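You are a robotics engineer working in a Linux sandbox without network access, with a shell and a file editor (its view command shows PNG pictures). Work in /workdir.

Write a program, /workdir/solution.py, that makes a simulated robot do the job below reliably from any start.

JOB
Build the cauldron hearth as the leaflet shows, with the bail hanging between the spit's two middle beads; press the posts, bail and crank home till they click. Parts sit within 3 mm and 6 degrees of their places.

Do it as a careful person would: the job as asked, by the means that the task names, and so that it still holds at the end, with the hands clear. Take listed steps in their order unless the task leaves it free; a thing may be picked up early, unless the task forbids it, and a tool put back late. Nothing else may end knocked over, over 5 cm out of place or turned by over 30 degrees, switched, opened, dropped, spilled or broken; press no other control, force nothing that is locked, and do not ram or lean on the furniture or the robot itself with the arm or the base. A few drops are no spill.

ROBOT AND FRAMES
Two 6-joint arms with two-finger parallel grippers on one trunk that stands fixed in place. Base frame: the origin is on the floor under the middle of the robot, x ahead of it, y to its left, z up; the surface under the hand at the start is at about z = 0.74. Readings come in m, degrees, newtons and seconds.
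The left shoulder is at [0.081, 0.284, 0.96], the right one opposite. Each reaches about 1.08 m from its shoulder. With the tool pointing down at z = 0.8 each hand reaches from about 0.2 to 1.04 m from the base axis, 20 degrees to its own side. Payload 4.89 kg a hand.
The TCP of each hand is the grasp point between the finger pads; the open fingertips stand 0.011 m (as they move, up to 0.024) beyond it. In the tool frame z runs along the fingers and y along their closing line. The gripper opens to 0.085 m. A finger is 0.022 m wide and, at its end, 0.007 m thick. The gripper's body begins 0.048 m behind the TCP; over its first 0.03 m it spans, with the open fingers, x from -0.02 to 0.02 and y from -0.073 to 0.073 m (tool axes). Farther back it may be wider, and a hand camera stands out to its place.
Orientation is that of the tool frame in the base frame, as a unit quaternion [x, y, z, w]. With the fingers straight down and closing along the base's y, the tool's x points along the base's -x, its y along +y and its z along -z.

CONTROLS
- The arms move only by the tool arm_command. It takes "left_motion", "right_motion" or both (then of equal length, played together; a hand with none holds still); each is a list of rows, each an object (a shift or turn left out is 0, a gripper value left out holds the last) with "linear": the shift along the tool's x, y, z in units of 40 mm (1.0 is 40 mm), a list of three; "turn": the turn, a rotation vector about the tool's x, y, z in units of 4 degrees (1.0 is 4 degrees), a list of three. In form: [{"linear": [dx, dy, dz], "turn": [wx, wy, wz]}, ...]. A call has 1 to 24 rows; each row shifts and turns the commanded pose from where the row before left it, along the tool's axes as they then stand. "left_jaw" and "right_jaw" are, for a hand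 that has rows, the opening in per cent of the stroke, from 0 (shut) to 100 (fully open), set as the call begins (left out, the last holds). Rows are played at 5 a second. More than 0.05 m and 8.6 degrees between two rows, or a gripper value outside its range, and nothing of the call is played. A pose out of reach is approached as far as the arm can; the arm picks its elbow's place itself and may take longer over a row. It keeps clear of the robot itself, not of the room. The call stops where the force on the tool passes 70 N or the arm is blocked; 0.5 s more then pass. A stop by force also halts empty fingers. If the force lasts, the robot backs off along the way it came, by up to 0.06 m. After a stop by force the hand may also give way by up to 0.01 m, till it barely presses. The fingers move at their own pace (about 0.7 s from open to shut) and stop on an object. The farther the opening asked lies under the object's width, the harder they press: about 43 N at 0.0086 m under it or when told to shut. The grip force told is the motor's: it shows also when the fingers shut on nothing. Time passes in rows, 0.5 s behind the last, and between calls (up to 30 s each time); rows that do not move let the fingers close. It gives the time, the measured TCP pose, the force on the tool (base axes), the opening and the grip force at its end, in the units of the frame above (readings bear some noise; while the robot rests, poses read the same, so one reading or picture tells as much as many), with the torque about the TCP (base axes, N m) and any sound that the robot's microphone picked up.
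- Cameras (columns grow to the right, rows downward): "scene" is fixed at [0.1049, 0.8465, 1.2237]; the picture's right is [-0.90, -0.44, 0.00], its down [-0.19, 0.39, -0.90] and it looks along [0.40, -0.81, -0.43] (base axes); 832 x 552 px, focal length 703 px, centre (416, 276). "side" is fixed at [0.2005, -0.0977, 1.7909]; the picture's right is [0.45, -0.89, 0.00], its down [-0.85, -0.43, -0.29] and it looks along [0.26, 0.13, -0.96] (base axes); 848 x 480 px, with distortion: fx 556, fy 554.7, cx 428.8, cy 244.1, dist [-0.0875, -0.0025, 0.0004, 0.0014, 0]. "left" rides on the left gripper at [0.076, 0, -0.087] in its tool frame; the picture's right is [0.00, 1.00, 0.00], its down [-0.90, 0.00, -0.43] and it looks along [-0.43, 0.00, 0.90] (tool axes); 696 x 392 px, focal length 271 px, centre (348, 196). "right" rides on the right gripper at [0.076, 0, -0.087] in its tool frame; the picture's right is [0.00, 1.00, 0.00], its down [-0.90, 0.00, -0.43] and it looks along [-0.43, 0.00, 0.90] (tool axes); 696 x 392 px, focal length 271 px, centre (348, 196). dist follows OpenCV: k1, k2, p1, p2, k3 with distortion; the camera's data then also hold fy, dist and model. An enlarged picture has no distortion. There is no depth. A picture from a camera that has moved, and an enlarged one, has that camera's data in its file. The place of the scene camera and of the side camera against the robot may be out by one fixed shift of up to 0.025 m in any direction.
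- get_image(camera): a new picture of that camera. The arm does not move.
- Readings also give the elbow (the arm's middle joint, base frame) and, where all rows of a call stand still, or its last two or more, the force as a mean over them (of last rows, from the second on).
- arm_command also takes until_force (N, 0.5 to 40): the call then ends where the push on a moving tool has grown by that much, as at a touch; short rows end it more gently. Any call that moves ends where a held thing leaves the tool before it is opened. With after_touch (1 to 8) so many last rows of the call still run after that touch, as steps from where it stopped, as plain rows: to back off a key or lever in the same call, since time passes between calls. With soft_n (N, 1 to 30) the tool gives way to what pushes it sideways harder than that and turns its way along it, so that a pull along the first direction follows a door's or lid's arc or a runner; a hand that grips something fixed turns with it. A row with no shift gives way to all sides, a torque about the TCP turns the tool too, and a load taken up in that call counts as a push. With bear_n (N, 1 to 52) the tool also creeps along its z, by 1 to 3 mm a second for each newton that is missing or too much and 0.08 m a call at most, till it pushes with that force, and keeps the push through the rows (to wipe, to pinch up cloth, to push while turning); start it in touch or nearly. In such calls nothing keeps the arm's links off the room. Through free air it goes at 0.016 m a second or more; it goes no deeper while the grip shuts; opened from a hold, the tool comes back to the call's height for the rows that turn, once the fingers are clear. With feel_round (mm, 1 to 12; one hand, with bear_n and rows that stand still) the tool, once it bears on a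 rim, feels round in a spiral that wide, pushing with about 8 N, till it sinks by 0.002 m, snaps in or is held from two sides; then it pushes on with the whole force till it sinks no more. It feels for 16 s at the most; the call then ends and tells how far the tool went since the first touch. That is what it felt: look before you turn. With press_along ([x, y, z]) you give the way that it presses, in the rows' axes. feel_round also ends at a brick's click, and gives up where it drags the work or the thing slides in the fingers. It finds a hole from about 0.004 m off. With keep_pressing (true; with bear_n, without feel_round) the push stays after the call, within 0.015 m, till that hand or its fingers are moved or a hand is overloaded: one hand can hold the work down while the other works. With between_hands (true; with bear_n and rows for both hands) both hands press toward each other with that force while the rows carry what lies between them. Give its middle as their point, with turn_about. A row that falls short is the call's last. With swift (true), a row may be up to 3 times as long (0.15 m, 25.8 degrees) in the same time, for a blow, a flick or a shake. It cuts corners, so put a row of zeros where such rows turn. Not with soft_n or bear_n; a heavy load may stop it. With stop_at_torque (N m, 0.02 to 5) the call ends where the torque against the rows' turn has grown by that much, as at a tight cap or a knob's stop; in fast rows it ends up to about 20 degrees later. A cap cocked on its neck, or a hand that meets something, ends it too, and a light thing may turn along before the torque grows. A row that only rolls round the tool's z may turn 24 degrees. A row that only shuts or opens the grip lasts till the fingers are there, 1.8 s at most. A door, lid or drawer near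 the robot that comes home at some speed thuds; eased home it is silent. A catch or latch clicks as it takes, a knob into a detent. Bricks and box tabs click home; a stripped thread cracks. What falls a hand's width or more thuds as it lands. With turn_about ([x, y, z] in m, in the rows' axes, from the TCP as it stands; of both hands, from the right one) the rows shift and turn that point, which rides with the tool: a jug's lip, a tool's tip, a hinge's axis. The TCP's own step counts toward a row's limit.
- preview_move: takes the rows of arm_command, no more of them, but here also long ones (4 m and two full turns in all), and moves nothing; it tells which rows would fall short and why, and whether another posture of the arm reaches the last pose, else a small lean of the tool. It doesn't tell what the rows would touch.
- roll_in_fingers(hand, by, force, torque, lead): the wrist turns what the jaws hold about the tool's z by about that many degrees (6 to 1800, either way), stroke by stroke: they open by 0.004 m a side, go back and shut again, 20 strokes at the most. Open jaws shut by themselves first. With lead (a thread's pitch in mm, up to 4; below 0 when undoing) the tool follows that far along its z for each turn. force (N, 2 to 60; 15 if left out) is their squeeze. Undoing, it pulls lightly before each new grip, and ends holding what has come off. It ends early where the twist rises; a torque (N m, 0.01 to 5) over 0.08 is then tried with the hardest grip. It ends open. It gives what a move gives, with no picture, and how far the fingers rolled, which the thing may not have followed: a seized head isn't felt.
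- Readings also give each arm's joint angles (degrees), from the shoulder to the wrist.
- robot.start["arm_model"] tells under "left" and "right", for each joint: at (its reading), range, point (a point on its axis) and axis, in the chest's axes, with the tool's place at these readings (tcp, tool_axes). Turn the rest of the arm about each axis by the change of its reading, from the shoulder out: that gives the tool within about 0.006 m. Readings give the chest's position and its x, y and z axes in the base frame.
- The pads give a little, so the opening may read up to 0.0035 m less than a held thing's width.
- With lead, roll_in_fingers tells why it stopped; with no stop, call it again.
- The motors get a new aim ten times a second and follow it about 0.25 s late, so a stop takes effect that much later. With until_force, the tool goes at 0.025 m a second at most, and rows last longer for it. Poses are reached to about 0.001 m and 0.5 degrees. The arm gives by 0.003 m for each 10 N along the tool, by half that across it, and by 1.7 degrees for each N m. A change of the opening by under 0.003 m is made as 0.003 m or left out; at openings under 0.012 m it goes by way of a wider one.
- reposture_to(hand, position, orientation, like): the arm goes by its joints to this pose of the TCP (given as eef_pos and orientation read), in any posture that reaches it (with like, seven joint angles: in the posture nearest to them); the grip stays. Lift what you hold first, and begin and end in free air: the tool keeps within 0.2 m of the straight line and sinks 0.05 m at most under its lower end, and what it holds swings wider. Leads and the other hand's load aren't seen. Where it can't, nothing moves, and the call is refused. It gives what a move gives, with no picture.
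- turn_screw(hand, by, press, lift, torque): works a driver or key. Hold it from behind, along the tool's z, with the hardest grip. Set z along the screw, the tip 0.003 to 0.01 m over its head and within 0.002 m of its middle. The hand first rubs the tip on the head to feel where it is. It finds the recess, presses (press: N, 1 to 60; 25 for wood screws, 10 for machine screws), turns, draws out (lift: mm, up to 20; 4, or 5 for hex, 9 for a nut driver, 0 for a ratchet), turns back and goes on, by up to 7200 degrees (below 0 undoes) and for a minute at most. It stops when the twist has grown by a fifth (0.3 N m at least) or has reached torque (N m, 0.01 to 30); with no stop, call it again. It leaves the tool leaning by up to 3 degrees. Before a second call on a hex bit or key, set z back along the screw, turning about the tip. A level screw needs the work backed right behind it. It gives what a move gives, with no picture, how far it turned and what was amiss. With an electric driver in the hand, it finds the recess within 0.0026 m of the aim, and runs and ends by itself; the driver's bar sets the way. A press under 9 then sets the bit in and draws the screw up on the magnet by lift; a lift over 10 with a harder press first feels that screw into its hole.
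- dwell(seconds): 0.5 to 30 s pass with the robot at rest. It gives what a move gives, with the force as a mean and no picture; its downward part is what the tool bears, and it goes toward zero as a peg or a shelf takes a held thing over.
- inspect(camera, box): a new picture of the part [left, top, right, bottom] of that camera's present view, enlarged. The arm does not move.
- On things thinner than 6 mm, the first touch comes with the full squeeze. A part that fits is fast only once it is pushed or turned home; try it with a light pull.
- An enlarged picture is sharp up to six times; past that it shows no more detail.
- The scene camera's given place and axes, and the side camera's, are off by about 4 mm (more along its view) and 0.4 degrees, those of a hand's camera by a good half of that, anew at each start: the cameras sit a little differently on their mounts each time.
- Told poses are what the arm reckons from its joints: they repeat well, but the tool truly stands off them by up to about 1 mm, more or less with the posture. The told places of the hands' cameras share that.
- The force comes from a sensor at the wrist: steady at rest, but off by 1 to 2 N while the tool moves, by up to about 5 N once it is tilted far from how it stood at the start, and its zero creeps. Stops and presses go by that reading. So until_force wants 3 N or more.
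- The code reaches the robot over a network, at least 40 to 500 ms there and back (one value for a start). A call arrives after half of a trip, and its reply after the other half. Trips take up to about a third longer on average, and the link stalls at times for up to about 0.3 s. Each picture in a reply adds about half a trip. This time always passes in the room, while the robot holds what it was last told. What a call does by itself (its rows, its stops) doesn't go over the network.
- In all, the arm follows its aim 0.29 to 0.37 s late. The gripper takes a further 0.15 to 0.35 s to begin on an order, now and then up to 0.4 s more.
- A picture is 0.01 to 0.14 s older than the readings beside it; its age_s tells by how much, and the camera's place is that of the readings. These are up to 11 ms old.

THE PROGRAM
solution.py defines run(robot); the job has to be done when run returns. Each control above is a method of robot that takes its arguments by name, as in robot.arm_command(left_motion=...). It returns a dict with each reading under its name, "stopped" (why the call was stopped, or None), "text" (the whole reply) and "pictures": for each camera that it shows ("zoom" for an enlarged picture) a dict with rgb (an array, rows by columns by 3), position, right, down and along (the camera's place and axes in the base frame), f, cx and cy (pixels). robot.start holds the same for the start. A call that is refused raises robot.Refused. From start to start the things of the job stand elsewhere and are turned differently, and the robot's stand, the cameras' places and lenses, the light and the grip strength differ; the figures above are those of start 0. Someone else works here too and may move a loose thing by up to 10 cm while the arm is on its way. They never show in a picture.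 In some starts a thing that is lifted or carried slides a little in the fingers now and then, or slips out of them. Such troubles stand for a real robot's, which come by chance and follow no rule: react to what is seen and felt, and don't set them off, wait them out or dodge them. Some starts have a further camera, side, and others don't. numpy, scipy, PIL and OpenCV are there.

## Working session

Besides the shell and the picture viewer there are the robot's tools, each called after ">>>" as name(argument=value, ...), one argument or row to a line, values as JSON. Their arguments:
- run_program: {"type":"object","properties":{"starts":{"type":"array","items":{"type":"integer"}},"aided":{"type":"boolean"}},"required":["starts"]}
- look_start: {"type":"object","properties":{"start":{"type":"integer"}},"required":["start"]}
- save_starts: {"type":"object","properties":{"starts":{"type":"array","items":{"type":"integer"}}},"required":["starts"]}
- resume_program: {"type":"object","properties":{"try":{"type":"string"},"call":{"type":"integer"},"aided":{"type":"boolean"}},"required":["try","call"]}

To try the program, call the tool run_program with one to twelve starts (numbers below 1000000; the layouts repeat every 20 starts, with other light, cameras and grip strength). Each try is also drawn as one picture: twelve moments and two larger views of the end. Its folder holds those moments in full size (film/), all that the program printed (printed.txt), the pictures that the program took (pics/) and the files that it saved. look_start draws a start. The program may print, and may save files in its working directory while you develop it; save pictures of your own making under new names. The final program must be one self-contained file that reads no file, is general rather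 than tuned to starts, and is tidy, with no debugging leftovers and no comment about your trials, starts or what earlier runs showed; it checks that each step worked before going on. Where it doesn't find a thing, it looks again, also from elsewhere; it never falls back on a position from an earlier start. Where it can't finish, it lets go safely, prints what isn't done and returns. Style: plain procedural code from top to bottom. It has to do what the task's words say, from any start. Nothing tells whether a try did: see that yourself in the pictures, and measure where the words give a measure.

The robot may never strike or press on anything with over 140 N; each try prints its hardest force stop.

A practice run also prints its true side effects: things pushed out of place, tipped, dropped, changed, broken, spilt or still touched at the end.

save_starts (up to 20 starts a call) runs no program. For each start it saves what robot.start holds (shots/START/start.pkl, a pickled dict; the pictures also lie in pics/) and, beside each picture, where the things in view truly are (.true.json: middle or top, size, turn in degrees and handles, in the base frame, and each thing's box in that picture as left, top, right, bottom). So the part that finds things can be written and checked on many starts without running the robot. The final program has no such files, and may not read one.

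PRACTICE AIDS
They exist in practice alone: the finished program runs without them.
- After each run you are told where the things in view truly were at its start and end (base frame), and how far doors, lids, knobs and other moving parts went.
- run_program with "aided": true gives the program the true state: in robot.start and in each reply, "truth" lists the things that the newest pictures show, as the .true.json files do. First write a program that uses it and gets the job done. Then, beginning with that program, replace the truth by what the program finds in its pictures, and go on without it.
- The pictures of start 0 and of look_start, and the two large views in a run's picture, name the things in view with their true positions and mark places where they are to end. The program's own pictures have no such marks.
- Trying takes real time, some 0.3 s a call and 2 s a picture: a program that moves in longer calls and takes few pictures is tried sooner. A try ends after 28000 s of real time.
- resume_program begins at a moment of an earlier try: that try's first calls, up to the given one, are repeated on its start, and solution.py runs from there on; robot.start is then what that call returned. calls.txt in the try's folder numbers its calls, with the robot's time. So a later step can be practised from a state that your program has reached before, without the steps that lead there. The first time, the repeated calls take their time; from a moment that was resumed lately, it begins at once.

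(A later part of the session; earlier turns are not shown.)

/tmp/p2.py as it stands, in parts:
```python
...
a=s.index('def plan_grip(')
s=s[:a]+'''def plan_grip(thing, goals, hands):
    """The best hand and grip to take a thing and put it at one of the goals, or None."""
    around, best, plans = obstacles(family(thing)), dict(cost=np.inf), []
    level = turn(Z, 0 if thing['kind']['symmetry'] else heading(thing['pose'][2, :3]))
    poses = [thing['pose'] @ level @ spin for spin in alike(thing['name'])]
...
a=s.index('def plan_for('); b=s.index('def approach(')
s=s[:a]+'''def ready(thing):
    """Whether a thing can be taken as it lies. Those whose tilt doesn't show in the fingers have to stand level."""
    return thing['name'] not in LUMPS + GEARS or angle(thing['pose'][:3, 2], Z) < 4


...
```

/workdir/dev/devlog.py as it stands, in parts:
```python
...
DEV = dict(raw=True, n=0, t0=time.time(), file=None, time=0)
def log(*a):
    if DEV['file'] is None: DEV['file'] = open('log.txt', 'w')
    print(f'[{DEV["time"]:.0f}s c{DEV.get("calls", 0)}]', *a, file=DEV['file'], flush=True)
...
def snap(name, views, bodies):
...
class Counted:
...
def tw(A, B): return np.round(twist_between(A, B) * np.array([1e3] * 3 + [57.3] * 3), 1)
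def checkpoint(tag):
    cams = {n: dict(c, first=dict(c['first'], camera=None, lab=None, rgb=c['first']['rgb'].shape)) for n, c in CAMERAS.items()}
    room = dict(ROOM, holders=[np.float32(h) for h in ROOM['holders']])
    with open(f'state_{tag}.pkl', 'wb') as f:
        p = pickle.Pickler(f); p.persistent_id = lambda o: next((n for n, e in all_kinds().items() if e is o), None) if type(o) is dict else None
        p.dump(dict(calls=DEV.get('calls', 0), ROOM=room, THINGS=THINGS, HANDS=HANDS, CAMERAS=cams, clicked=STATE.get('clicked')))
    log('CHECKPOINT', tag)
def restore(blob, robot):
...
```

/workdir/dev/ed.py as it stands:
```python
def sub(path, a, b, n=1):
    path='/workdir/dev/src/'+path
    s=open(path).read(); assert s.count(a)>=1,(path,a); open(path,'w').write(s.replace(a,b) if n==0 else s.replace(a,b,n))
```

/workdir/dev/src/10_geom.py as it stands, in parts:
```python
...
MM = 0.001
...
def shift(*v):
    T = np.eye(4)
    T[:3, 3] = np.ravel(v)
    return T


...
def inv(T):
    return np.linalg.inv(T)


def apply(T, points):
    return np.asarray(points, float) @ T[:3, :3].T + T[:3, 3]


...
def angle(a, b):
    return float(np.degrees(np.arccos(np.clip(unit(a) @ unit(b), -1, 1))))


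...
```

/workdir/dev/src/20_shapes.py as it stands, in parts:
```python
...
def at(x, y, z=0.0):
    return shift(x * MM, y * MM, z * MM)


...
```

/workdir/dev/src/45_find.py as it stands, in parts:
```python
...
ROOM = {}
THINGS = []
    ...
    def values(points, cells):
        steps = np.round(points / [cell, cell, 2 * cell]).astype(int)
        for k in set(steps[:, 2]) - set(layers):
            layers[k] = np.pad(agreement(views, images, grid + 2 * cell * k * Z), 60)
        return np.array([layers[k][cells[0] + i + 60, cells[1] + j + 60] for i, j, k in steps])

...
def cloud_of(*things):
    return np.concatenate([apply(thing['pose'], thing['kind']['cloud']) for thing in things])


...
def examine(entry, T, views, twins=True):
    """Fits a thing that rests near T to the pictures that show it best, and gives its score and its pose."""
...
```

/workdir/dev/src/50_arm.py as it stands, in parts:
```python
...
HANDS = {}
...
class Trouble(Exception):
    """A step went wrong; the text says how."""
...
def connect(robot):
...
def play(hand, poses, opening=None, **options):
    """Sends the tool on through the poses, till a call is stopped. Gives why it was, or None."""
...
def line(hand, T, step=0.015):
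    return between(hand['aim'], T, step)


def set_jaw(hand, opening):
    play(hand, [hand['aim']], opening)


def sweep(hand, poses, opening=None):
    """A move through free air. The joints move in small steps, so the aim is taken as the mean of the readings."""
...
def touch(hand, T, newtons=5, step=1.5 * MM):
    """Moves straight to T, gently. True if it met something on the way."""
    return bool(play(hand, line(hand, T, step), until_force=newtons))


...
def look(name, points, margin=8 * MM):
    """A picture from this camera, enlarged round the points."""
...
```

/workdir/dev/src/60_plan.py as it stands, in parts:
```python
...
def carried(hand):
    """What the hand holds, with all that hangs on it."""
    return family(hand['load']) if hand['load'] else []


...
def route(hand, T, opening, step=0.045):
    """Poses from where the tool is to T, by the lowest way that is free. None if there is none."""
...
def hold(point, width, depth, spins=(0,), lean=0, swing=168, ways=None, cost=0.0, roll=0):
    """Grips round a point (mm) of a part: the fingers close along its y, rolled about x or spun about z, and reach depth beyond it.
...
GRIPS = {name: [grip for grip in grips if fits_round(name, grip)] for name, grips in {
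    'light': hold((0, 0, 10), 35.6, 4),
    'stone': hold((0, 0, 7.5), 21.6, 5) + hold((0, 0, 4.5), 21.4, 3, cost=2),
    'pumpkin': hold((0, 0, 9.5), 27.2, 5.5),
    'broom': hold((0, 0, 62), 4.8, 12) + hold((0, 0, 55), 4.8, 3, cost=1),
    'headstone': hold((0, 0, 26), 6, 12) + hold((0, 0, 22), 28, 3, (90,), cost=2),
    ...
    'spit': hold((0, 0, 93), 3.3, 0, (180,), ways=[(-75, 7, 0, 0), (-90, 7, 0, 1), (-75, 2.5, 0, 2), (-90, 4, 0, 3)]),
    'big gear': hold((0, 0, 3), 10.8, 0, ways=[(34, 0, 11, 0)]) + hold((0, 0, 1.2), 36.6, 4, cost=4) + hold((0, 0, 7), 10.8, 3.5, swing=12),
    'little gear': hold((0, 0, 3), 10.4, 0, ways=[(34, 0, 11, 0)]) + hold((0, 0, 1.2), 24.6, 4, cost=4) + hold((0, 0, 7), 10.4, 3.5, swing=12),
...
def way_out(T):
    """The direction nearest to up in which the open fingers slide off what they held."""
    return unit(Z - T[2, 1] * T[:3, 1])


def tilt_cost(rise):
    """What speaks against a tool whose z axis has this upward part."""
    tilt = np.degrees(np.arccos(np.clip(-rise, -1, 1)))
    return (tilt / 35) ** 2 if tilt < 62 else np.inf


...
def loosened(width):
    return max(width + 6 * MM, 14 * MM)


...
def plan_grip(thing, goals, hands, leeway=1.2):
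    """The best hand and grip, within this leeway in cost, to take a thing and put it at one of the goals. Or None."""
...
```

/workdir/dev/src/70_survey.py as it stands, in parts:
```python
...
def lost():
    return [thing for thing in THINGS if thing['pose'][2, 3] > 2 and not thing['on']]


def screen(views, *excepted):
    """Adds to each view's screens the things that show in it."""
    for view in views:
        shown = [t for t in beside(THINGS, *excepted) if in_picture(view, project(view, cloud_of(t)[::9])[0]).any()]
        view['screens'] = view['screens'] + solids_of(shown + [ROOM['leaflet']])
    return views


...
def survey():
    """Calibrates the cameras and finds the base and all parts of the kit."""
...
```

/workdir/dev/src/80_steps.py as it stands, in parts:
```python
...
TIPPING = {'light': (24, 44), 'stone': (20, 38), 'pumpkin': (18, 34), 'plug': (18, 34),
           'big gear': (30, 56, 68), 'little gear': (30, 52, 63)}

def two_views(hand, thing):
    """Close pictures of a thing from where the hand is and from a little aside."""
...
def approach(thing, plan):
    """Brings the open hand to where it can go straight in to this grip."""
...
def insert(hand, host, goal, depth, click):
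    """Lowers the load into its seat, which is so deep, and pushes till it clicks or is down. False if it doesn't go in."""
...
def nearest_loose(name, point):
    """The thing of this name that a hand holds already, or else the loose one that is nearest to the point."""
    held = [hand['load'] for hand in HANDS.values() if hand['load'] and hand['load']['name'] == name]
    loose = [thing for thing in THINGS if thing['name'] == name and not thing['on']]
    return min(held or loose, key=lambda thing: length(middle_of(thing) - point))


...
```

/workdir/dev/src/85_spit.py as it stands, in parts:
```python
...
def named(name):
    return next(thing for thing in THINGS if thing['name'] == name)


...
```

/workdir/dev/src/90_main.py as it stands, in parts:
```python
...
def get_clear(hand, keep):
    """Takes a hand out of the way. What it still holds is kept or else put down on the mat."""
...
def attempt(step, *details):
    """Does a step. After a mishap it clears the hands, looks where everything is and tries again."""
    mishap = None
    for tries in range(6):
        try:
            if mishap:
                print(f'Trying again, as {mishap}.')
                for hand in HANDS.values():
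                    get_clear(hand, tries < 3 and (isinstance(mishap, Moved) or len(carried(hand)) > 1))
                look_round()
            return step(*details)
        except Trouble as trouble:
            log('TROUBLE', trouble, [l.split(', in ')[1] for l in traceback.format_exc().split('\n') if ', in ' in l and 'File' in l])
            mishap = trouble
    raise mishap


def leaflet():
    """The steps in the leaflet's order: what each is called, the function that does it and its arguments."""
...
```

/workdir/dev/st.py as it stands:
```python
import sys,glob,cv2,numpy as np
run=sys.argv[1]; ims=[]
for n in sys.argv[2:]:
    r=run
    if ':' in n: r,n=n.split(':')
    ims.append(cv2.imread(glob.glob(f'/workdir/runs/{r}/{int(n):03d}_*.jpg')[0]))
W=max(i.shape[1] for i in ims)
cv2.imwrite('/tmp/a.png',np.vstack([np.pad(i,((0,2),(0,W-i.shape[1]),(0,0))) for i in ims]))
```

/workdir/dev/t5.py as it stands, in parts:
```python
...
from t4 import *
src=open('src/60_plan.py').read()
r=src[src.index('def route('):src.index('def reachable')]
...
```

```bash
cd /workdir/dev; export OMP_NUM_THREADS=1 OPENBLAS_NUM_THREADS=1
cat > /tmp/e.py <<'E'
import sys; sys.path.insert(0,'/workdir/dev')
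from ed import sub
sub('80_steps.py',"(30, 56, 68)","(30, 56, 73)")
sub('60_plan.py',"hold((0, 0, 1.2), 36.6, 4, cost=4)","hold((0, 0, 1.2), 36.6, 4, lean=6, cost=4)")
sub('60_plan.py',"if tilt < 62 else","if tilt < 66 else")
E
python3 /tmp/e.py; (timeout 560 python3 t10.py 0 "big gear"  > /tmp/o1.txt 2>&1 &) ; timeout 560 python3 t10.py 3 "big gear"  > /tmp/o2.txt 2>&1; sleep 5; cat /tmp/o1.txt /tmp/o2.txt
cat > eD.py <<'E'

# drop test: every part is let go once on its way
_travel, CHANCE = travel, np.random.default_rng()
def travel(hand, T, opening=None):
    import sys
    thing = hand['load']
    key = 'dropped%d' % len(carried(hand))
    if thing and not thing.get(key) and sys._getframe(1).f_code.co_name in ('line_up', 'hook') and (not DROPS or thing['name'] in DROPS):
        thing[key] = True
        if thing['name'] != 'stone' or sum('dropped1' in t for t in THINGS if t['name'] == 'stone') % 2:
            poses = route(hand, T, hand['width'], (0.045, 0.03, 0.012)[min(2, len(carried(hand)))])
            if poses:
                k = int(CHANCE.integers(len(poses)))
                if k: play(hand, poses[:k])
                play(hand, (poses[k:] + poses[-1:] * 3)[:3], hand['width'] + 0.008)
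                P = poses[min(k + 1, len(poses) - 1)] @ hand['grip']
                log('DROP', thing['name'], k, len(poses), 'at', apply(inv(ROOM['base']['pose']), P[:3, 3]), 'tilt', round(angle(P[:3, 2], Z)))
                play(hand, [hand['aim']] * 2); set_jaw(hand, 0)
                DEV['shot'] = thing['name']
                raise Trouble('dropped on purpose')
    return _travel(hand, T, opening)
_look_round = look_round
def look_round():
    if DEV.get('shot'):
        snap('dropped_' + DEV.pop('shot'), [look('scene', apply(ROOM['mat']['pose'], [[-0.26, -0.33, 0], [-0.26, 0.33, 0], [0.05, 0.3, 0], [0.05, -0.3, 0.15]]), 0)], [])
    return _look_round()
def run(robot):
    robot = Counted(robot); connect(robot); survey(); checkpoint('survey')
    for k, step in enumerate(leaflet()):
        log('STEP', step[0])
        try:
            attempt(*step[1:])
        except Trouble as trouble:
            log('FAILED', step[0], trouble); print('FAILED', step[0], trouble)
            checkpoint(f'f{k + 1}')
            for hand in HANDS.values():
                try: get_clear(hand, False)
                except Trouble: pass
            if k >= 10: break
            for t in lost() or [nearest_loose(step[0], ROOM['base']['pose'][:3, 3])]: t['on'] = ROOM['mat']
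        checkpoint(f's{k + 1}')
    for hand in HANDS.values(): get_clear(hand, False)
E
echo "DROPS = ()" > /tmp/d.py; sed -i 's/for tries in range(6):/for tries in range(TRIES):/' src/90_main.py; sed -i '0,/^def get_clear/s//TRIES = 6\n\n\ndef get_clear/' src/90_main.py; echo "TRIES = 4" >> /tmp/d.py; ./mk /tmp/d.py eD.py
```

```text
0 big gear 180 [ 0.48 -0.1 ] r11/w37/42>65[73] r5/w11/34>56 8s
3 big gear 180 [ 0.56 -0.36] r11/w37/42>65[73] r5/w11/34>56 7s
2072 ../solution.py
```

>>> run_program(
  starts=[11,12,13,16],
)

```text
start 11: the program ran to its end; ended at 3149 s after 1634 calls; force stops 0; side effects: none; picture: runs/026_start11/film.png
truly, at the start (base frame, m): hearth base middle [0.617, -0.018, 0.757], turned -87.0 degrees; fire light middle [0.403, 0.265, 0.76], turned 84.0 degrees; hearth stone middle [0.592, 0.326, 0.753], turned -78.0 degrees; hearth stone middle [0.634, 0.301, 0.753], turned -178.0 degrees; hearth stone middle [0.536, 0.209, 0.753], turned 138.0 degrees; hearth stone middle [0.443, 0.339, 0.752], turned 52.0 degrees; hearth stone middle [0.703, 0.35, 0.752], turned -26.0 degrees; small pumpkin middle [0.726, 0.255, 0.758], turned -176.0 degrees; small pumpkin middle [0.537, 0.299, 0.758], turned 43.0 degrees; toy broom middle [0.681, 0.211, 0.792], turned -87.0 degrees; headstone middle [0.677, 0.276, 0.771], turned -87.0 degrees; lugged cauldron middle [0.596, -0.194, 0.769], turned 3.0 degrees; potion plug middle [0.664, -0.287, 0.77], turned 86.0 degrees; beaded spit middle [0.483, -0.036, 0.762], turned -177.0 degrees; big spit gear middle [0.54, -0.371, 0.751], turned -119.0 degrees; little spit gear middle [0.571, -0.311, 0.751], turned 153.0 degrees
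truly, at the end (base frame, m): hearth base middle [0.603, 0.015, 0.757], turned -88.0 degrees; fire light middle [0.603, 0.015, 0.773], turned 108.0 degrees; hearth stone middle [0.573, 0.035, 0.769], turned 38.0 degrees; hearth stone middle [0.613, 0.05, 0.769], turned 82.0 degrees; hearth stone middle [0.639, 0.016, 0.769], turned -156.0 degrees; hearth stone middle [0.574, -0.007, 0.769], turned 43.0 degrees; hearth stone middle [0.615, -0.019, 0.769], turned -133.0 degrees; small pumpkin middle [0.56, -0.062, 0.774], turned -53.0 degrees; small pumpkin middle [0.555, 0.089, 0.774], turned 25.0 degrees; toy broom middle [0.646, 0.093, 0.808], turned -101.0 degrees; headstone middle [0.612, 0.018, 0.797], turned -88.0 degrees; lugged cauldron middle [0.578, -0.16, 0.769], turned 2.0 degrees; potion plug middle [0.578, -0.16, 0.782], turned 151.0 degrees; beaded spit middle [0.468, -0.001, 0.762], turned -178.0 degrees; big spit gear middle [0.52, -0.337, 0.751], turned -120.0 degrees; little spit gear middle [0.552, -0.278, 0.751], turned 152.0 degrees
Trying again, as dropped on purpose.
Trying again, as dropped on purpose.
Trying again, as dropped on purpose.
Trying again, as the stone is not where it was.
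Trying again, as dropped on purpose.
Trying again, as dropped on purpose.
Trying again, as not to be seen: headstone.
Trying again, as not to be seen: headstone.
FAILED headstone not to be seen: headstone
Trying again, as dropped on purpose.
Trying again, as dropped on purpose.
Trying again, as dropped on purpose.
Trying again, as dropped on purpose.
Trying again, as dropped on purpose.
Trying again, as dropped on purpose.
Trying again, as dropped on purpose.
Trying again, as not to be seen: bail.
Trying again, as not to be seen: bail.
FAILED bail not to be seen: bail

start 12: the program ran to its end; ended at 2430 s after 1250 calls; force stops 1, the hardest at 70 N; side effects: none; picture: runs/026_start12/film.png
truly, at the start (base frame, m): hearth base middle [0.595, -0.024, 0.757], turned -96.0 degrees; fire light middle [0.484, 0.174, 0.762], turned 74.0 degrees; hearth stone middle [0.516, 0.316, 0.753], turned -86.0 degrees; hearth stone middle [0.664, 0.156, 0.753], turned 7.0 degrees; hearth stone middle [0.502, 0.242, 0.753], turned -38.0 degrees; hearth stone middle [0.629, 0.103, 0.753], turned -118.0 degrees; hearth stone middle [0.559, 0.315, 0.753], turned -4.0 degrees; small pumpkin middle [0.596, 0.205, 0.758], turned 36.0 degrees; small pumpkin middle [0.737, 0.276, 0.758], turned 36.0 degrees; toy broom middle [0.693, 0.192, 0.792], turned -96.0 degrees; headstone middle [0.699, 0.256, 0.771], turned -96.0 degrees; lugged cauldron middle [0.56, -0.195, 0.769], turned 122.0 degrees; potion plug middle [0.457, -0.315, 0.77], turned 21.0 degrees; beaded spit middle [0.459, -0.022, 0.762], turned 174.0 degrees; big spit gear middle [0.639, -0.347, 0.751], turned -161.0 degrees; little spit gear middle [0.461, -0.378, 0.749], turned -17.0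 degrees
truly, at the end (base frame, m): hearth base middle [0.595, -0.024, 0.757], turned -96.0 degrees; fire light middle [0.595, -0.024, 0.773], turned 112.0 degrees; hearth stone middle [0.602, -0.06, 0.769], turned -154.0 degrees; hearth stone middle [0.609, 0.008, 0.769], turned -72.0 degrees; hearth stone middle [0.569, 0.0, 0.769], turned 25.0 degrees; hearth stone middle [0.631, -0.028, 0.769], turned -170.0 degrees; hearth stone middle [0.564, -0.042, 0.769], turned -126.0 degrees; small pumpkin middle [0.557, 0.056, 0.774], turned -41.0 degrees; small pumpkin middle [0.541, -0.095, 0.774], turned -75.0 degrees; toy broom middle [0.649, 0.046, 0.808], turned -59.0 degrees; headstone middle [0.627, 0.135, 0.749], turned -9.0 degrees; lugged cauldron middle [0.56, -0.195, 0.769], turned 122.0 degrees; potion plug middle [0.561, -0.194, 0.782], turned 32.0 degrees; beaded spit middle [0.459, -0.022, 0.762], turned 174.0 degrees; big spit gear middle [0.639, -0.347, 0.751], turned -161.0 degrees; little spit gear middle [0.461, -0.378, 0.749], turned -17.0 degrees
Trying again, as dropped on purpose.
Trying again, as dropped on purpose.
Trying again, as dropped on purpose.
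Trying again, as dropped on purpose.
Trying again, as dropped on purpose.
Trying again, as there is no grip for the headstone.
Trying again, as there is no grip for the headstone.
FAILED headstone there is no grip for the headstone
Trying again, as dropped on purpose.
Trying again, as dropped on purpose.
Trying again, as dropped on purpose.
Trying again, as dropped on purpose.
Trying again, as dropped on purpose.
Trying again, as dropped on purpose.
Trying again, as dropped on purpose.
Trying again, as the bail cannot be gripped.
Trying again, as the bail is not where it was.
FAILED bail the bail is not where it was

start 13: the program ran to its end; ended at 2226 s after 1185 calls; force stops 0; side effects: none; picture: runs/026_start13/film.png
truly, at the start (base frame, m): hearth base middle [0.43, -0.007, 0.757], turned -90.0 degrees; fire light middle [0.33, 0.283, 0.762], turned 86.0 degrees; hearth stone middle [0.252, 0.347, 0.753], turned -70.0 degrees; hearth stone middle [0.243, 0.122, 0.753], turned 164.0 degrees; hearth stone middle [0.256, 0.207, 0.753], turned 164.0 degrees; hearth stone middle [0.44, 0.176, 0.753], turned 160.0 degrees; hearth stone middle [0.265, 0.28, 0.753], turned 132.0 degrees; small pumpkin middle [0.452, 0.325, 0.758], turned 5.0 degrees; small pumpkin middle [0.391, 0.306, 0.758], turned -60.0 degrees; toy broom middle [0.505, 0.218, 0.792], turned -90.0 degrees; headstone middle [0.505, 0.283, 0.771], turned -90.0 degrees; lugged cauldron middle [0.374, -0.19, 0.769], turned 165.0 degrees; potion plug middle [0.402, -0.403, 0.764], turned -35.0 degrees; beaded spit middle [0.295, -0.019, 0.762], turned 180.0 degrees; big spit gear middle [0.401, -0.329, 0.751], turned 157.0 degrees; little spit gear middle [0.244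, -0.076, 0.751], turned -70.0 degrees
truly, at the end (base frame, m): hearth base middle [0.431, -0.008, 0.757], turned -90.0 degrees; fire light middle [0.432, -0.008, 0.773], turned -170.0 degrees; hearth stone middle [0.443, -0.042, 0.769], turned 95.0 degrees; hearth stone middle [0.443, 0.026, 0.769], turned 76.0 degrees; hearth stone middle [0.403, 0.013, 0.769], turned -167.0 degrees; hearth stone middle [0.468, -0.008, 0.769], turned -142.0 degrees; hearth stone middle [0.403, -0.029, 0.769], turned -94.0 degrees; small pumpkin middle [0.385, -0.084, 0.774], turned -21.0 degrees; small pumpkin middle [0.386, 0.068, 0.774], turned -82.0 degrees; toy broom middle [0.477, 0.068, 0.808], turned -57.0 degrees; headstone middle [0.48, -0.08, 0.777], turned -90.0 degrees; lugged cauldron middle [0.373, -0.218, 0.771], turned 177.0 degrees; potion plug middle [0.402, -0.403, 0.764], turned -35.0 degrees; beaded spit middle [0.295, -0.019, 0.762], turned -180.0 degrees; big spit gear middle [0.401, -0.329, 0.751], turned 157.0 degrees; little spit gear middle [0.244, -0.076, 0.751], turned -70.0 degrees
Trying again, as dropped on purpose.
Trying again, as dropped on purpose.
Trying again, as dropped on purpose.
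Trying again, as dropped on purpose.
Trying again, as dropped on purpose.
Trying again, as dropped on purpose.
Trying again, as dropped on purpose.
Trying again, as dropped on purpose.
Trying again, as dropped on purpose.
Trying again, as dropped on purpose.
Trying again, as not to be seen: cauldron.
Trying again, as not to be seen: cauldron.
FAILED post not to be seen: cauldron

start 16: the program ran to its end; ended at 2625 s after 1194 calls; force stops 0; side effects: none; picture: runs/026_start16/film.png
truly, at the start (base frame, m): hearth base middle [0.43, 0.143, 0.757], turned -90.0 degrees; fire light middle [0.339, 0.494, 0.762], turned 65.0 degrees; hearth stone middle [0.304, 0.373, 0.753], turned 26.0 degrees; hearth stone middle [0.554, 0.412, 0.753], turned 68.0 degrees; hearth stone middle [0.248, 0.249, 0.753], turned -111.0 degrees; hearth stone middle [0.46, 0.469, 0.753], turned -113.0 degrees; hearth stone middle [0.243, 0.365, 0.753], turned -108.0 degrees; small pumpkin middle [0.43, 0.333, 0.758], turned 55.0 degrees; small pumpkin middle [0.357, 0.32, 0.758], turned 116.0 degrees; toy broom middle [0.505, 0.368, 0.792], turned -90.0 degrees; headstone middle [0.505, 0.433, 0.771], turned -90.0 degrees; lugged cauldron middle [0.354, -0.018, 0.769], turned 72.0 degrees; potion plug middle [0.399, -0.2, 0.77], turned -8.0 degrees; beaded spit middle [0.295, 0.131, 0.762], turned 180.0 degrees; big spit gear middle [0.527, 0.099, 0.751], turned -95.0 degrees; little spit gear middle [0.348, -0.101, 0.751], turned 171.0 degrees
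truly, at the end (base frame, m): hearth base middle [0.43, 0.142, 0.757], turned -90.0 degrees; fire light middle [0.428, 0.142, 0.777], turned -30.0 degrees; hearth stone middle [0.441, 0.177, 0.769], turned -27.0 degrees; hearth stone middle [0.401, 0.121, 0.769], turned 120.0 degrees; hearth stone middle [0.466, 0.143, 0.769], turned 168.0 degrees; hearth stone middle [0.442, 0.108, 0.769], turned -118.0 degrees; hearth stone middle [0.401, 0.163, 0.769], turned -160.0 degrees; small pumpkin middle [0.385, 0.066, 0.774], turned 22.0 degrees; small pumpkin middle [0.384, 0.218, 0.774], turned 84.0 degrees; toy broom middle [0.509, 0.348, 0.753], turned -71.0 degrees; headstone middle [0.438, 0.028, 0.749], turned 90.0 degrees; lugged cauldron middle [0.354, -0.018, 0.769], turned 72.0 degrees; potion plug middle [0.399, -0.2, 0.77], turned -8.0 degrees; beaded spit middle [0.295, 0.131, 0.762], turned 180.0 degrees; big spit gear middle [0.527, 0.099, 0.751], turned -95.0 degrees; little spit gear middle [0.348, -0.101, 0.751], turned 171.0 degrees
Trying again, as dropped on purpose.
Trying again, as the light is not where it was.
Trying again, as the light is not where it was.
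FAILED light the light is not where it was
Trying again, as dropped on purpose.
Trying again, as dropped on purpose.
Trying again, as dropped on purpose.
Trying again, as dropped on purpose.
Trying again, as there is no grip for the headstone.
Trying again, as there is no grip for the headstone.
FAILED headstone there is no grip for the headstone
Trying again, as dropped on purpose.
Trying again, as the right hand has no free way.
Trying again, as the right hand has no free way.
FAILED broom the right hand has no free way
Trying again, as dropped on purpose.
Trying again, as dropped on purpose.
Trying again, as dropped on purpose.
Trying again, as not to be seen: post.
Trying again, as not to be seen: post.
FAILED post not to be seen: post
```

```bash
cd /workdir; for s in 11 12 13 16; do echo == $s; grep -E "DROP|FAILED|found|MISSED|put down|TROUBLE" runs/026_start$s/log.txt | grep -v "on purpose" | sed -E "s/\['attempt', //; s/^\[[0-9]+s //" | cut -c1-120 | uniq -f1; done
```

```text
== 11
c61] DROP light 11 15 at [-0.007  0.046  0.019] tilt 2
c97] found light [0.608 0.006 0.762] 0
c142] DROP stone 8 13 at [-0.001  0.033  0.039] tilt 0
c180] found stone [0.596 0.032 0.762] 0
c256] DROP stone 12 13 at [-0.029  0.021  0.026] tilt 0
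c295] found stone [0.56  0.023 0.762] 0
c336] put down stone [0.489 0.127 0.751] tilt 0 tool 0
c383] TROUBLE the stone is not where it was 'fit_in', 'take']
c415] found stone [0.692 0.421 0.74 ] 0
c432] DROP stone 8 27 at [0.014 0.314 0.114] tilt 0
c470] found stone [0.623 0.311 0.746] 0
c512] DROP headstone 14 24 at [ 0.011 -0.005  0.108] tilt 0
c600] TROUBLE not to be seen: headstone 'look_round', 'look_round']
c764] FAILED headstone not to be seen: headstone
c780] DROP broom 12 13 at [0.046 0.076 0.026] tilt 0
c784] put down broom [ 0.488 -0.253  0.749] tilt 0 tool 0
c863] DROP pumpkin 2 10 at [-0.04   0.23   0.023] tilt 0
c900] found pumpkin [0.558 0.255 0.746] 0
c939] DROP pumpkin 12 22 at [-0.062  0.066  0.098] tilt 0
c976] found pumpkin [0.6   0.172 0.761] 102
c992] put down pumpkin [0.527 0.272 0.757] tilt 34 tool 62
c1039] DROP post 2 11 at [-0.008  0.191  0.029] tilt 0
c1076] found post [0.638 0.16  0.755] 1
c1125] DROP post 0 5 at [ 0.049 -0.117  0.029] tilt 0
c1131] put down post [0.468 0.146 0.759] tilt 0 tool 0
c1167] found plug [ 0.646 -0.254  0.746] 0
c1167] found cauldron [ 0.579 -0.16   0.746] 0
c1167] found post [0.492 0.158 0.755] 0
c1167] found bail [ 0.685 -0.226  0.746] 1
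c1167] found big gear [ 0.521 -0.336  0.746] 0
c1167] found crank [ 0.424 -0.02   0.753] 93
c1167] found little gear [ 0.553 -0.277  0.746] 0
c1193] found spit [0.468 0.015 0.752] 90
c1242] DROP plug 5 9 at [-0.045 -0.212  0.044] tilt 0
c1278] found plug [ 0.561 -0.233  0.765] 90
c1304] found little gear [ 0.553 -0.277  0.746] 0
c1314] put down plug [0.562 0.271 0.752] tilt 0 tool 36
c1372] DROP bail 11 17 at [-0.028 -0.223  0.037] tilt 0
c1462] TROUBLE not to be seen: bail 'look_round', 'look_round']
c1626] FAILED bail not to be seen: bail
== 12
c68] DROP light 6 10 at [-0.017  0.043  0.021] tilt 0
c106] found light [0.582 0.063 0.761] 1
c150] DROP stone 3 8 at [0.035 0.045 0.039] tilt 0
c186] found stone [0.635 0.033 0.762] 0
c259] DROP stone 9 11 at [-0.029  0.021  0.026] tilt 0
c297] found stone [0.568 0.024 0.762] 0
c371] DROP stone 16 18 at [ 0.011 -0.034  0.026] tilt 0
c410] found stone [ 0.593 -0.057  0.762] 0
c456] DROP headstone 12 21 at [0.033 0.03  0.108] tilt 0
c495] found headstone [0.629 0.15  0.749] 90
c495] TROUBLE there is no grip for the headstone 'fit_in', 'take', 'plan_for']
c555] FAILED headstone there is no grip for the headstone
c577] DROP broom 10 13 at [0.046 0.076 0.042] tilt 0
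c581] put down broom [ 0.436 -0.2    0.75 ] tilt 0 tool 0
c621] found broom [ 0.43  -0.179  0.746] 0
c672] DROP pumpkin 3 7 at [-0.035  0.12   0.024] tilt 0
c710] found pumpkin [0.581 0.127 0.746] 0
c750] DROP pumpkin 5 19 at [-0.016  0.207  0.039] tilt 0
c785] found pumpkin [0.616 0.197 0.746] 0
c826] DROP post 9 11 at [-0.     0.072  0.028] tilt 0
c830] put down post [ 0.436 -0.2    0.759] tilt 0 tool 0
c882] DROP post 5 12 at [ 0.044 -0.016  0.048] tilt 0
c888] put down post [0.482 0.238 0.759] tilt 0 tool 0
c1001] DROP plug 1 11 at [-0.055 -0.3    0.027] tilt 0
c1038] found plug [ 0.481 -0.316  0.746] 0
c1081] DROP bail 7 10 at [ 0.003 -0.166  0.039] tilt 0
c1116] found bail [ 0.595 -0.287  0.747] 90
c1131] MISSED bail
c1147] TROUBLE the bail cannot be gripped 'fit_in', 'take']
c1186] TROUBLE the bail is not where it was 'fit_in', 'take']
c1235] MISSED bail
c1240] TROUBLE the bail is not where it was 'fit_in', 'take']
c1240] FAILED bail the bail is not where it was
== 13
c64] DROP light 9 13 at [0.004 0.057 0.027] tilt 0
c102] found light [0.434 0.062 0.762] 0
c146] DROP stone 4 16 at [-0.07   0.117  0.039] tilt 0
c185] found stone [0.376 0.129 0.746] 0
c259] DROP stone 9 10 at [-0.029  0.021  0.026] tilt 0
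c297] found stone [0.401 0.015 0.762] 0
c373] DROP stone 1 58 at [-0.168  0.344  0.04 ] tilt 3
c452] DROP headstone 19 24 at [ 0.048 -0.072  0.108] tilt 0
c491] found headstone [ 0.472 -0.06   0.772] 0
c536] DROP broom 2 13 at [0.047 0.21  0.059] tilt 0
c574] found broom [0.474 0.199 0.746] 0
c618] DROP pumpkin 6 10 at [-0.031  0.129  0.026] tilt 0
c657] found pumpkin [0.406 0.147 0.746] 0
c704] DROP pumpkin 11 19 at [-0.073  0.067  0.039] tilt 0
c743] found pumpkin [0.314 0.089 0.761] 98
c757] put down pumpkin [0.309 0.164 0.752] tilt 0 tool 60
c786] put down pumpkin [0.369 0.249 0.758] tilt 34 tool 62
c837] DROP post 3 11 at [-0.031  0.198  0.029] tilt 0
c872] found post [0.423 0.184 0.756] 0
c917] DROP post 6 7 at [-0.    -0.072  0.028] tilt 0
c923] put down post [ 0.29  -0.296  0.759] tilt 0 tool 0
c961] found post [ 0.296 -0.302  0.749] 90
c1013] TROUBLE not to be seen: cauldron 'look_round', 'look_round']
c1043] found post [ 0.296 -0.301  0.748] 90
c1095] TROUBLE not to be seen: cauldron 'look_round', 'look_round']
c1125] found post [ 0.296 -0.302  0.749] 90
c1177] TROUBLE not to be seen: cauldron 'look_round', 'look_round']
c1177] FAILED post not to be seen: cauldron
== 16
c60] DROP light 13 15 at [0.    0.    0.019] tilt 0
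c98] found light [0.424 0.144 0.762] 0
c104] TROUBLE the light is not where it was 'fit_in', 'take']
c187] FAILED light the light is not where it was
c209] DROP stone 0 24 at [-0.158  0.11   0.023] tilt 1
c321] DROP stone 8 21 at [-0.097  0.173  0.039] tilt 0
c356] found stone [0.325 0.323 0.746] 0
c425] DROP stone 41 50 at [-0.011  0.008  0.059] tilt 0
c463] found stone [0.417 0.194 0.777] 180
c476] put down stone [0.33  0.406 0.764] tilt 90 tool 54
c495] put down stone [0.29  0.293 0.753] tilt 0 tool 36
c542] DROP headstone 20 22 at [ 0.048 -0.072  0.028] tilt 0
c581] found headstone [0.422 0.028 0.749] 90
c581] TROUBLE there is no grip for the headstone 'fit_in', 'take', 'plan_for']
c641] FAILED headstone there is no grip for the headstone
c660] DROP broom 3 13 at [0.026 0.191 0.059] tilt 0
c695] found broom [0.466 0.335 0.757] 95
c696] TROUBLE the right hand has no free way 'fit_in', 'take', 'approach', 'travel', 'travel']
c760] FAILED broom the right hand has no free way
c780] DROP pumpkin 0 5 at [-0.058  0.141  0.023] tilt 0
c815] found pumpkin [0.365 0.303 0.746] 0
c859] DROP pumpkin 4 18 at [-0.083  0.137  0.023] tilt 0
c897] found pumpkin [0.362 0.295 0.746] 0
c935] DROP post 2 5 at [0.017 0.086 0.029] tilt 0
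c1022] TROUBLE not to be seen: post 'look_round', 'look_round']
c1186] FAILED post not to be seen: post
```

```bash
cd /workdir; for f in runs/0{1,2}*/log.txt; do awk -v f=$f '/ grip |closed/{g=$0; if ($3=="grip") n=$4" "$5} /left the tool/&&/STOP/{split(g,a,"s"); split($0,b,"s"); print substr(f,6,12), n, substr(b[1],2)-substr(a[1],2) "s after", $0}' $f; done | cut -c1-110 | grep -v "^026"; ls runs/026_start1[1236]/*dropped* | grep jpg | sed 's/runs.026_//' | tr '\n' ' '
```

```text
022_start0/l pumpkin left 4s after [524s c318]    STOP stopped in row 5 (left hand): the held thing left the t
022_start13/ little gear 9s after [1014s c617]    STOP stopped in row 7 (right hand): the held thing left the 
022_start14/ spit left 1s after [995s c582]    STOP stopped in row 6 (left hand): the held thing left the tool
022_start14/ spit left 99s after [1383s c783]    STOP heard: thud / stopped in row 12 (left hand): the held th
025_start0/l headstone left 6s after [415s c231]    STOP heard: thud / stopped in row 11 (left hand): the held
025_start10/ spit left 2s after [806s c471]    STOP stopped in row 7 (left hand): the held thing left the tool
025_start10/ big gear 8s after [1022s c582]    STOP stopped in row 1 (right hand): the held thing left the too
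025_start14/ spit left 2s after [897s c516]    STOP stopped in row 7 (left hand): the held thing left the tool
start11/002_dropped_light.jpg start11/008_dropped_stone.jpg start11/018_dropped_stone.jpg start11/030_dropped_stone.jpg start11/036_dropped_headstone.jpg start11/038_dropped_broom.jpg start11/044_dropped_pumpkin.jpg start11/050_dropped_pumpkin.jpg start11/058_dropped_post.jpg start11/064_dropped_post.jpg start11/070_dropped_plug.jpg start11/077_dropped_bail.jpg start12/002_dropped_light.jpg start12/008_dropped_stone.jpg start12/018_dropped_stone.jpg start12/028_dropped_stone.jpg start12/034_dropped_headstone.jpg start12/036_dropped_broom.jpg start12/042_dropped_pumpkin.jpg start12/048_dropped_pumpkin.jpg start12/054_dropped_post.jpg start12/056_dropped_post.jpg start12/066_dropped_plug.jpg start12/072_dropped_bail.jpg start13/002_dropped_light.jpg start13/008_dropped_stone.jpg start13/018_dropped_stone.jpg start13/028_dropped_stone.jpg start13/034_dropped_headstone.jpg start13/040_dropped_broom.jpg start13/046_dropped_pumpkin.jpg start13/052_dropped_pumpkin.jpg start13/061_dropped_post.jpg start13/067_dropped_post.jpg start16/002_dropped_light.jpg start16/007_dropped_stone.jpg start16/017_dropped_stone.jpg start16/027_dropped_stone.jpg start16/035_dropped_headstone.jpg start16/037_dropped_broom.jpg start16/039_dropped_pumpkin.jpg start16/045_dropped_pumpkin.jpg start16/051_dropped_post.jpg 
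```

```bash
cd /workdir; python3 - <<'E'
import cv2,numpy as np,glob
fs=['026_start11/036','026_start11/077','026_start12/034','026_start12/072','026_start13/067','026_start16/035','026_start16/037','026_start16/051']
ims=[cv2.imread(glob.glob(f'runs/{f}_*.jpg')[0]) for f in fs]
for im,f in zip(ims,fs): cv2.putText(im,f,(5,20),0,0.6,(0,0,255),2)
cv2.imwrite('/tmp/a.png',np.vstack([np.hstack(ims[i:i+2]) for i in range(0,8,2)]))
E
```

```text
(no output)
```

View /tmp/a.png

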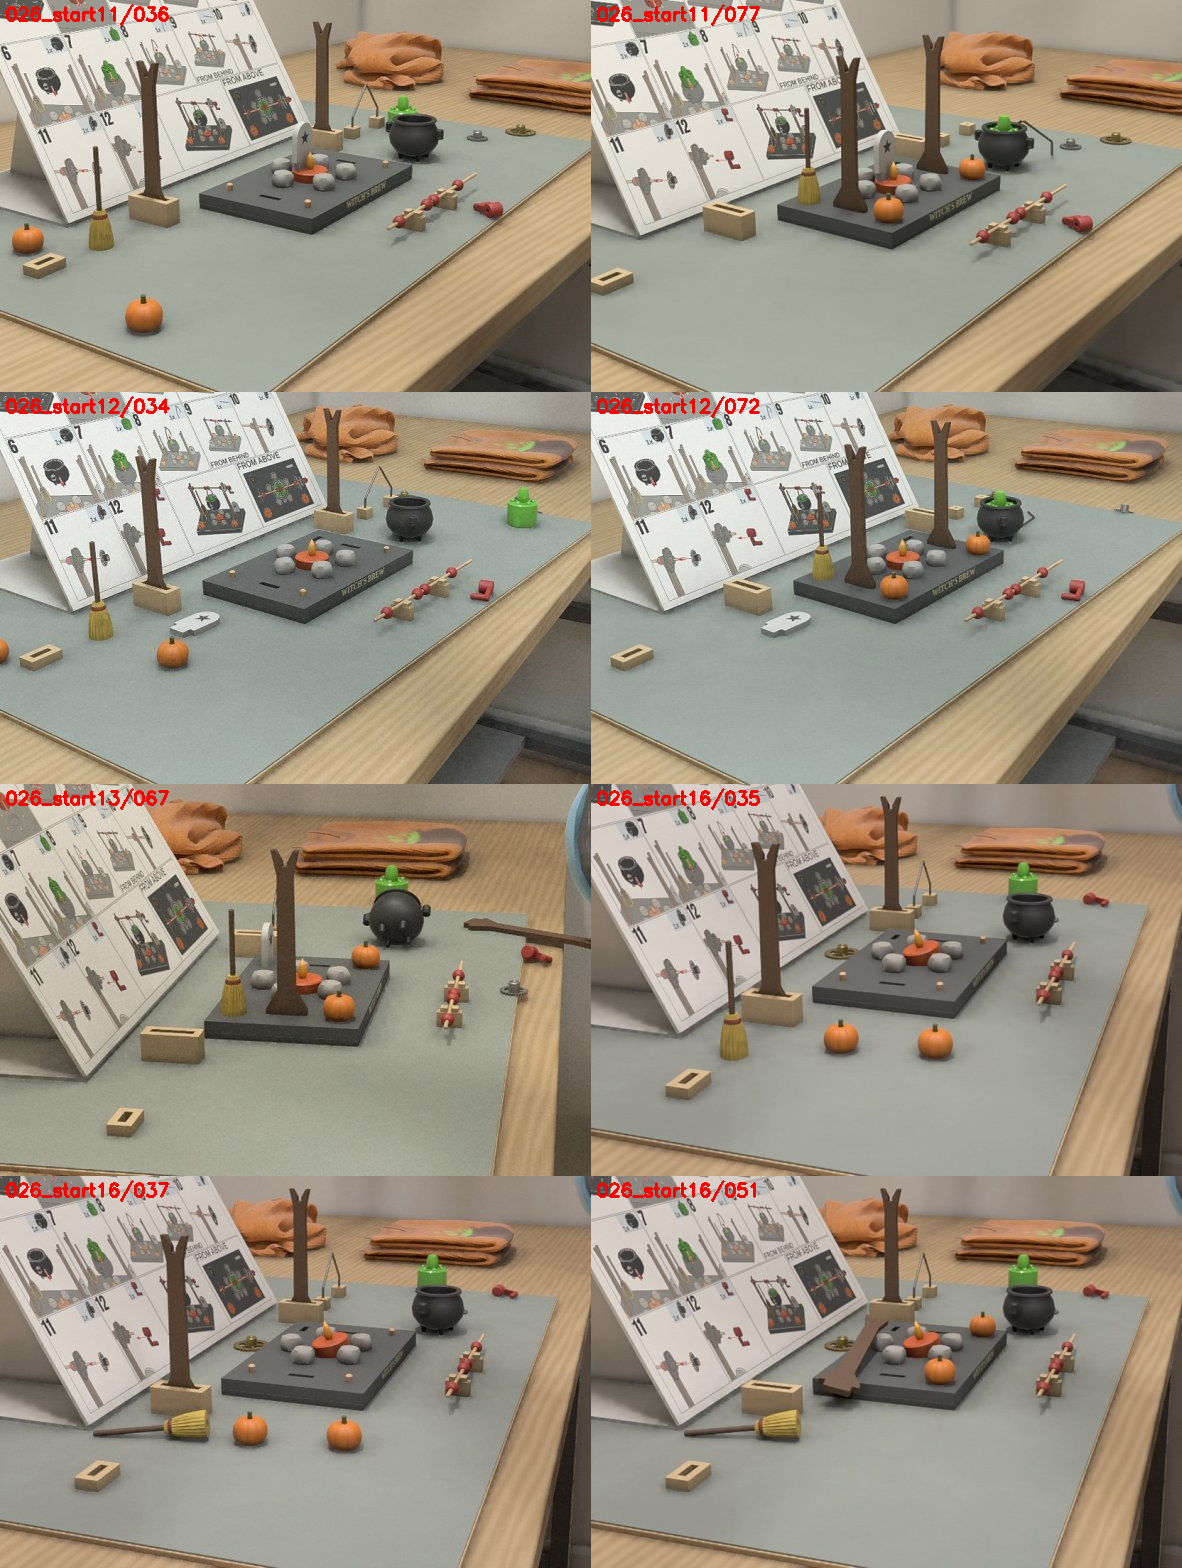

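```bash
cd /workdir; sed -n '/DROP bail/,$p' runs/026_start12/log.txt | grep -vE "refit [pcsl]|refit big" | cut -c1-170; ls runs/026_start12 | grep -E "bail.jpg" | tr '\n' ' '; sed -n '/DROP light/,/FAILED/p' runs/026_start16/log.txt | grep -E "light" | cut -c1-150
```

```text
[2117s c1081] DROP bail 7 10 at [ 0.003 -0.166  0.039] tilt 0
[2120s c1083] TROUBLE dropped on purpose ['attempt', 'fit_in', 'insert', 'line_up', 'travel']
[2167s c1116] refit bail 0.45 0.09 moved [ 0.927  0.657 -0.006] tilt 0.1 1
[2167s c1116] found bail [ 0.595 -0.287  0.747] 90
[2199s c1123] refit bail 0.87 0.2 moved [0.525 0.269 0.002] tilt 89.8 1
[2201s c1124] grip bail right cost 4.08 tilt 0 [ 0.581 -0.27   0.764] in part [-0. -1. -0.] 0.0668
[2208s c1128] floor [ 0.1  0.6 -4.6 -0.  -0.1  0.1] [-0.2 -0.3  0.8]
[2212s c1130] closed 0.0 [-3.32 -1.56 12.85] [-0.444 -0.542  5.436]
[2214s c1131] MISSED bail
[2221s c1136] refit bail 0.85 0.17 moved [-2.509  3.072 -0.061] tilt 89.8 1
[2226s c1139] grip bail right cost 4.08 tilt 0 [ 0.578 -0.268  0.764] in part [-0. -1. -0.] 0.0668
[2233s c1143] floor [ 0.2 -0.2 -4.3 -0.  -0.2  0.2] [ 0.2 -0.3  2. ]
[2236s c1145]    STOP stops so far: 1, the hardest at 70 N / stopped in row 1 (right hand): the force on the tool passed its limit at 70 N (the readings are from after th
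[2236s c1145] closed 0.0272 [-2.87 -2.4   7.55] [ 0.319 -0.09   5.296]
[2238s c1146] MISSED bail
[2240s c1147] TROUBLE the bail cannot be gripped ['attempt', 'fit_in', 'take']
[2291s c1182] refit bail 0.81 0.31 moved [-2.978  5.466  0.044] tilt 90.0 1
[2315s c1186] refit bail 0.83 0.15 moved [-0.046  0.275 -0.028] tilt 89.8 1
[2315s c1186] TROUBLE the bail is not where it was ['attempt', 'fit_in', 'take']
[2366s c1221] refit bail 0.77 0.31 moved [ 0.054  0.131 -0.006] tilt 90.0 1
[2391s c1227] refit bail 0.84 0.15 moved [ 0.106  0.225 -0.032] tilt 89.9 1
[2393s c1228] grip bail right cost 4.1 tilt 0 [ 0.575 -0.262  0.764] in part [-0. -1. -0.] 0.0668
[2401s c1232] floor [ 0.1  0.1 -4.1 -0.   0.2 -0.1] [-0.2 -0.6 -0.3]
[2404s c1234] closed 0.0 [2.11 1.04 8.75] [3.289 2.014 5.766]
[2406s c1235] MISSED bail
[2414s c1240] refit bail 0.83 0.14 moved [0.61  2.589 0.029] tilt 89.9 1
[2414s c1240] TROUBLE the bail is not where it was ['attempt', 'fit_in', 'take']
[2414s c1240] FAILED bail the bail is not where it was
[2414s c1240] CHECKPOINT f14
071_refit_bail.jpg 072_dropped_bail.jpg 073_refit_bail.jpg 074_refit_bail.jpg 075_refit_bail.jpg 076_refit_bail.jpg 077_refit_bail.jpg [155s c60] DROP light 13 15 at [0.    0.    0.019] tilt 0
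[217s c98] refit light 0.06 0.0 moved [ 4.447 -1.654  0.1  ] tilt 0.2 1
[217s c98] found light [0.424 0.144 0.762] 0
[258s c104] refit light 0.33 0.27 moved [-0.113  0.037  0.003] tilt 0.0 26
[258s c104] TROUBLE the light is not where it was ['attempt', 'fit_in', 'take']
[319s c139] refit light 0.54 0.55 moved [-0.363 -0.115  0.006] tilt 0.2 26
[359s c145] refit light 0.34 0.27 moved [ 0.237 -0.     0.004] tilt 0.0 26
[359s c145] TROUBLE the light is not where it was ['attempt', 'fit_in', 'take']
[421s c180] refit light 0.54 0.49 moved [ 0.131  0.182 -0.004] tilt 0.2 26
[463s c187] refit light 0.34 0.26 moved [ 0.118 -0.081  0.004] tilt 0.0 26
[463s c187] TROUBLE the light is not where it was ['attempt', 'fit_in', 'take']
[463s c187] FAILED light the light is not where it was
```

```bash
cd /workdir; python3 dev/st.py 026_start12 73 74 026_start16:3; python3 -c "
import cv2; im=cv2.imread('/tmp/a.png'); cv2.imwrite('/tmp/a.png',cv2.resize(im,None,fx=.8,fy=.8,interpolation=cv2.INTER_AREA))"
```

```text
(no output)
```

View /tmp/a.png

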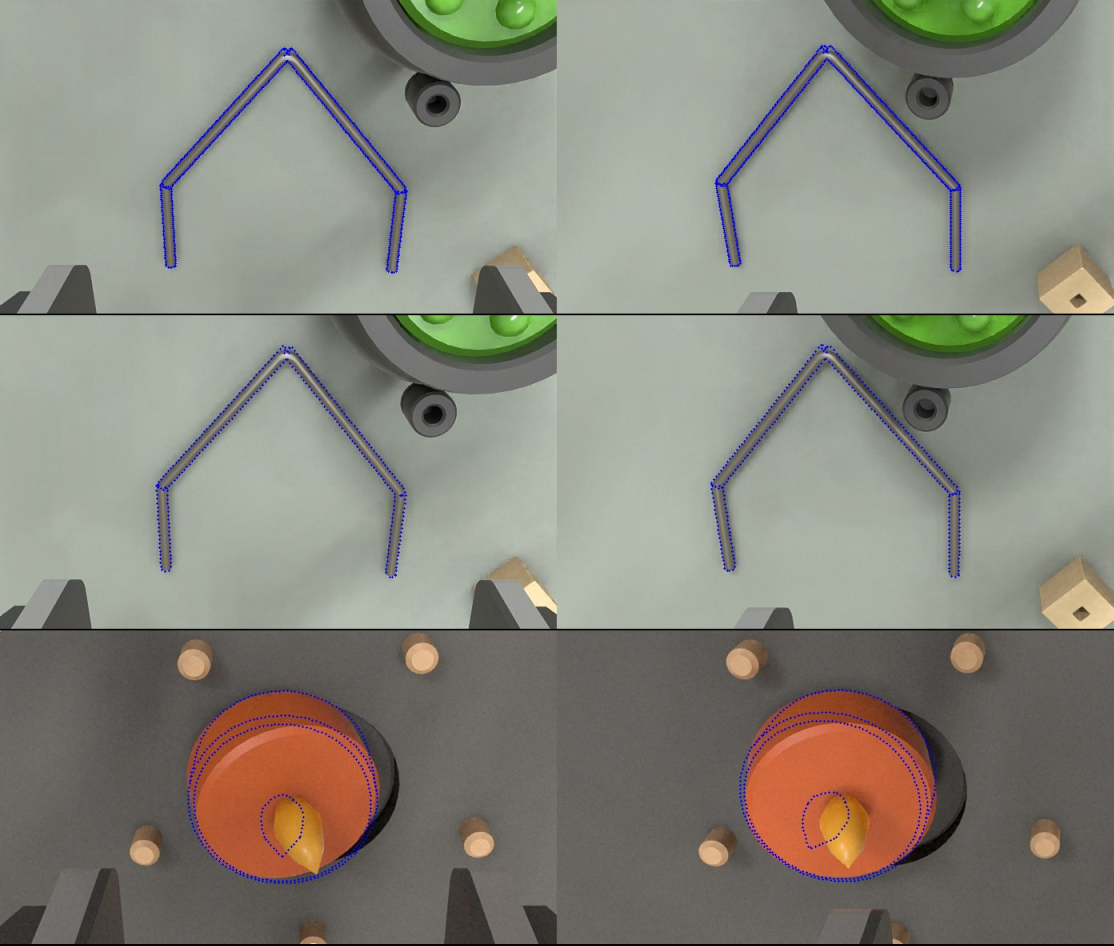

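```bash
cd /workdir/dev; cat > /tmp/x1.py <<'E'

def run(robot):
    restore(BLOB, Counted(robot))
    hand, bail = HANDS['right'], named('bail')
    def see():
        v = screen(two_views(hand, bail), bail)
        s, T = examine(bail['kind'], bail['pose'], v); log('seen', round(s, 2), tw(bail['pose'], T)); bail['pose'] = T
    try:
        play(hand, [hand['aim']])
        for point, width, under, lean in (((0,0,14), 66.8, 1.5, 90), ((0,0,14), 66.8, 4, 90), ((0,0,14), 66.8, 66, 90), ((32,0,14), 2.8, 2.8, 90), ((0,0,14), 66.8, 2, 54), ((32,0,14), 2.8, 2.8, 54)):
            ways = [(s * lean, 0.5, o, 0) for s in (1, -1) for o in ((0,) if lean == 90 else (10.5, -10.5))]
            GRIPS['bail'] = hold(point, width, 0.5, (90,), ways=ways)
            def plan_it():
                p = plan_grip(bail, [bail['pose']], [hand]); return p
            p = plan_it()
            if not p: log('no plan', point, width, lean); continue
            approach(bail, p); see(); p = plan_it(); approach(bail, p)
            T, above, w = p['pose'], hand['aim'], width * MM
            sweep(hand, line(hand, shift(8 * MM * way_out(T)) @ T)); sweep(hand, [T])
            set_jaw(hand, w + 3.5 * MM if width > 10 else 0.013)
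            t = touch(hand, at(0, 0, -5) @ T, 3, MM)
            log('floor', t, tw(T, hand['pose']), hand['force'], hand['width'])
            play(hand, [hand['aim']], max(0, w - under * MM))
            log('closed', point, width, under, lean, '->', hand['width'], DEV['grip'], hand['force'], tw(T, hand['pose']))
            sweep(hand, line(hand, at(0, 0, 12) @ hand['aim'], 0.004))
            log('lifted', hand['width'], DEV['grip'])
            v = look('right', cloud_of(bail), 0.02); snap('lift', [v, look('scene', cloud_of(bail), 0.02)], [])
            sweep(hand, line(hand, at(0, 0, -10.5) @ hand['aim'], 0.004))
            set_jaw(hand, loosened(w + 4 * MM)); sweep(hand, line(hand, above))
    except Exception:
        log(traceback.format_exc())
E
./mkr 026_start12 f14 /tmp/x1.py
```

```text
2060 ../solution.py
[2414s c1240] CHECKPOINT f14
agent 149501 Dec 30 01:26 
```

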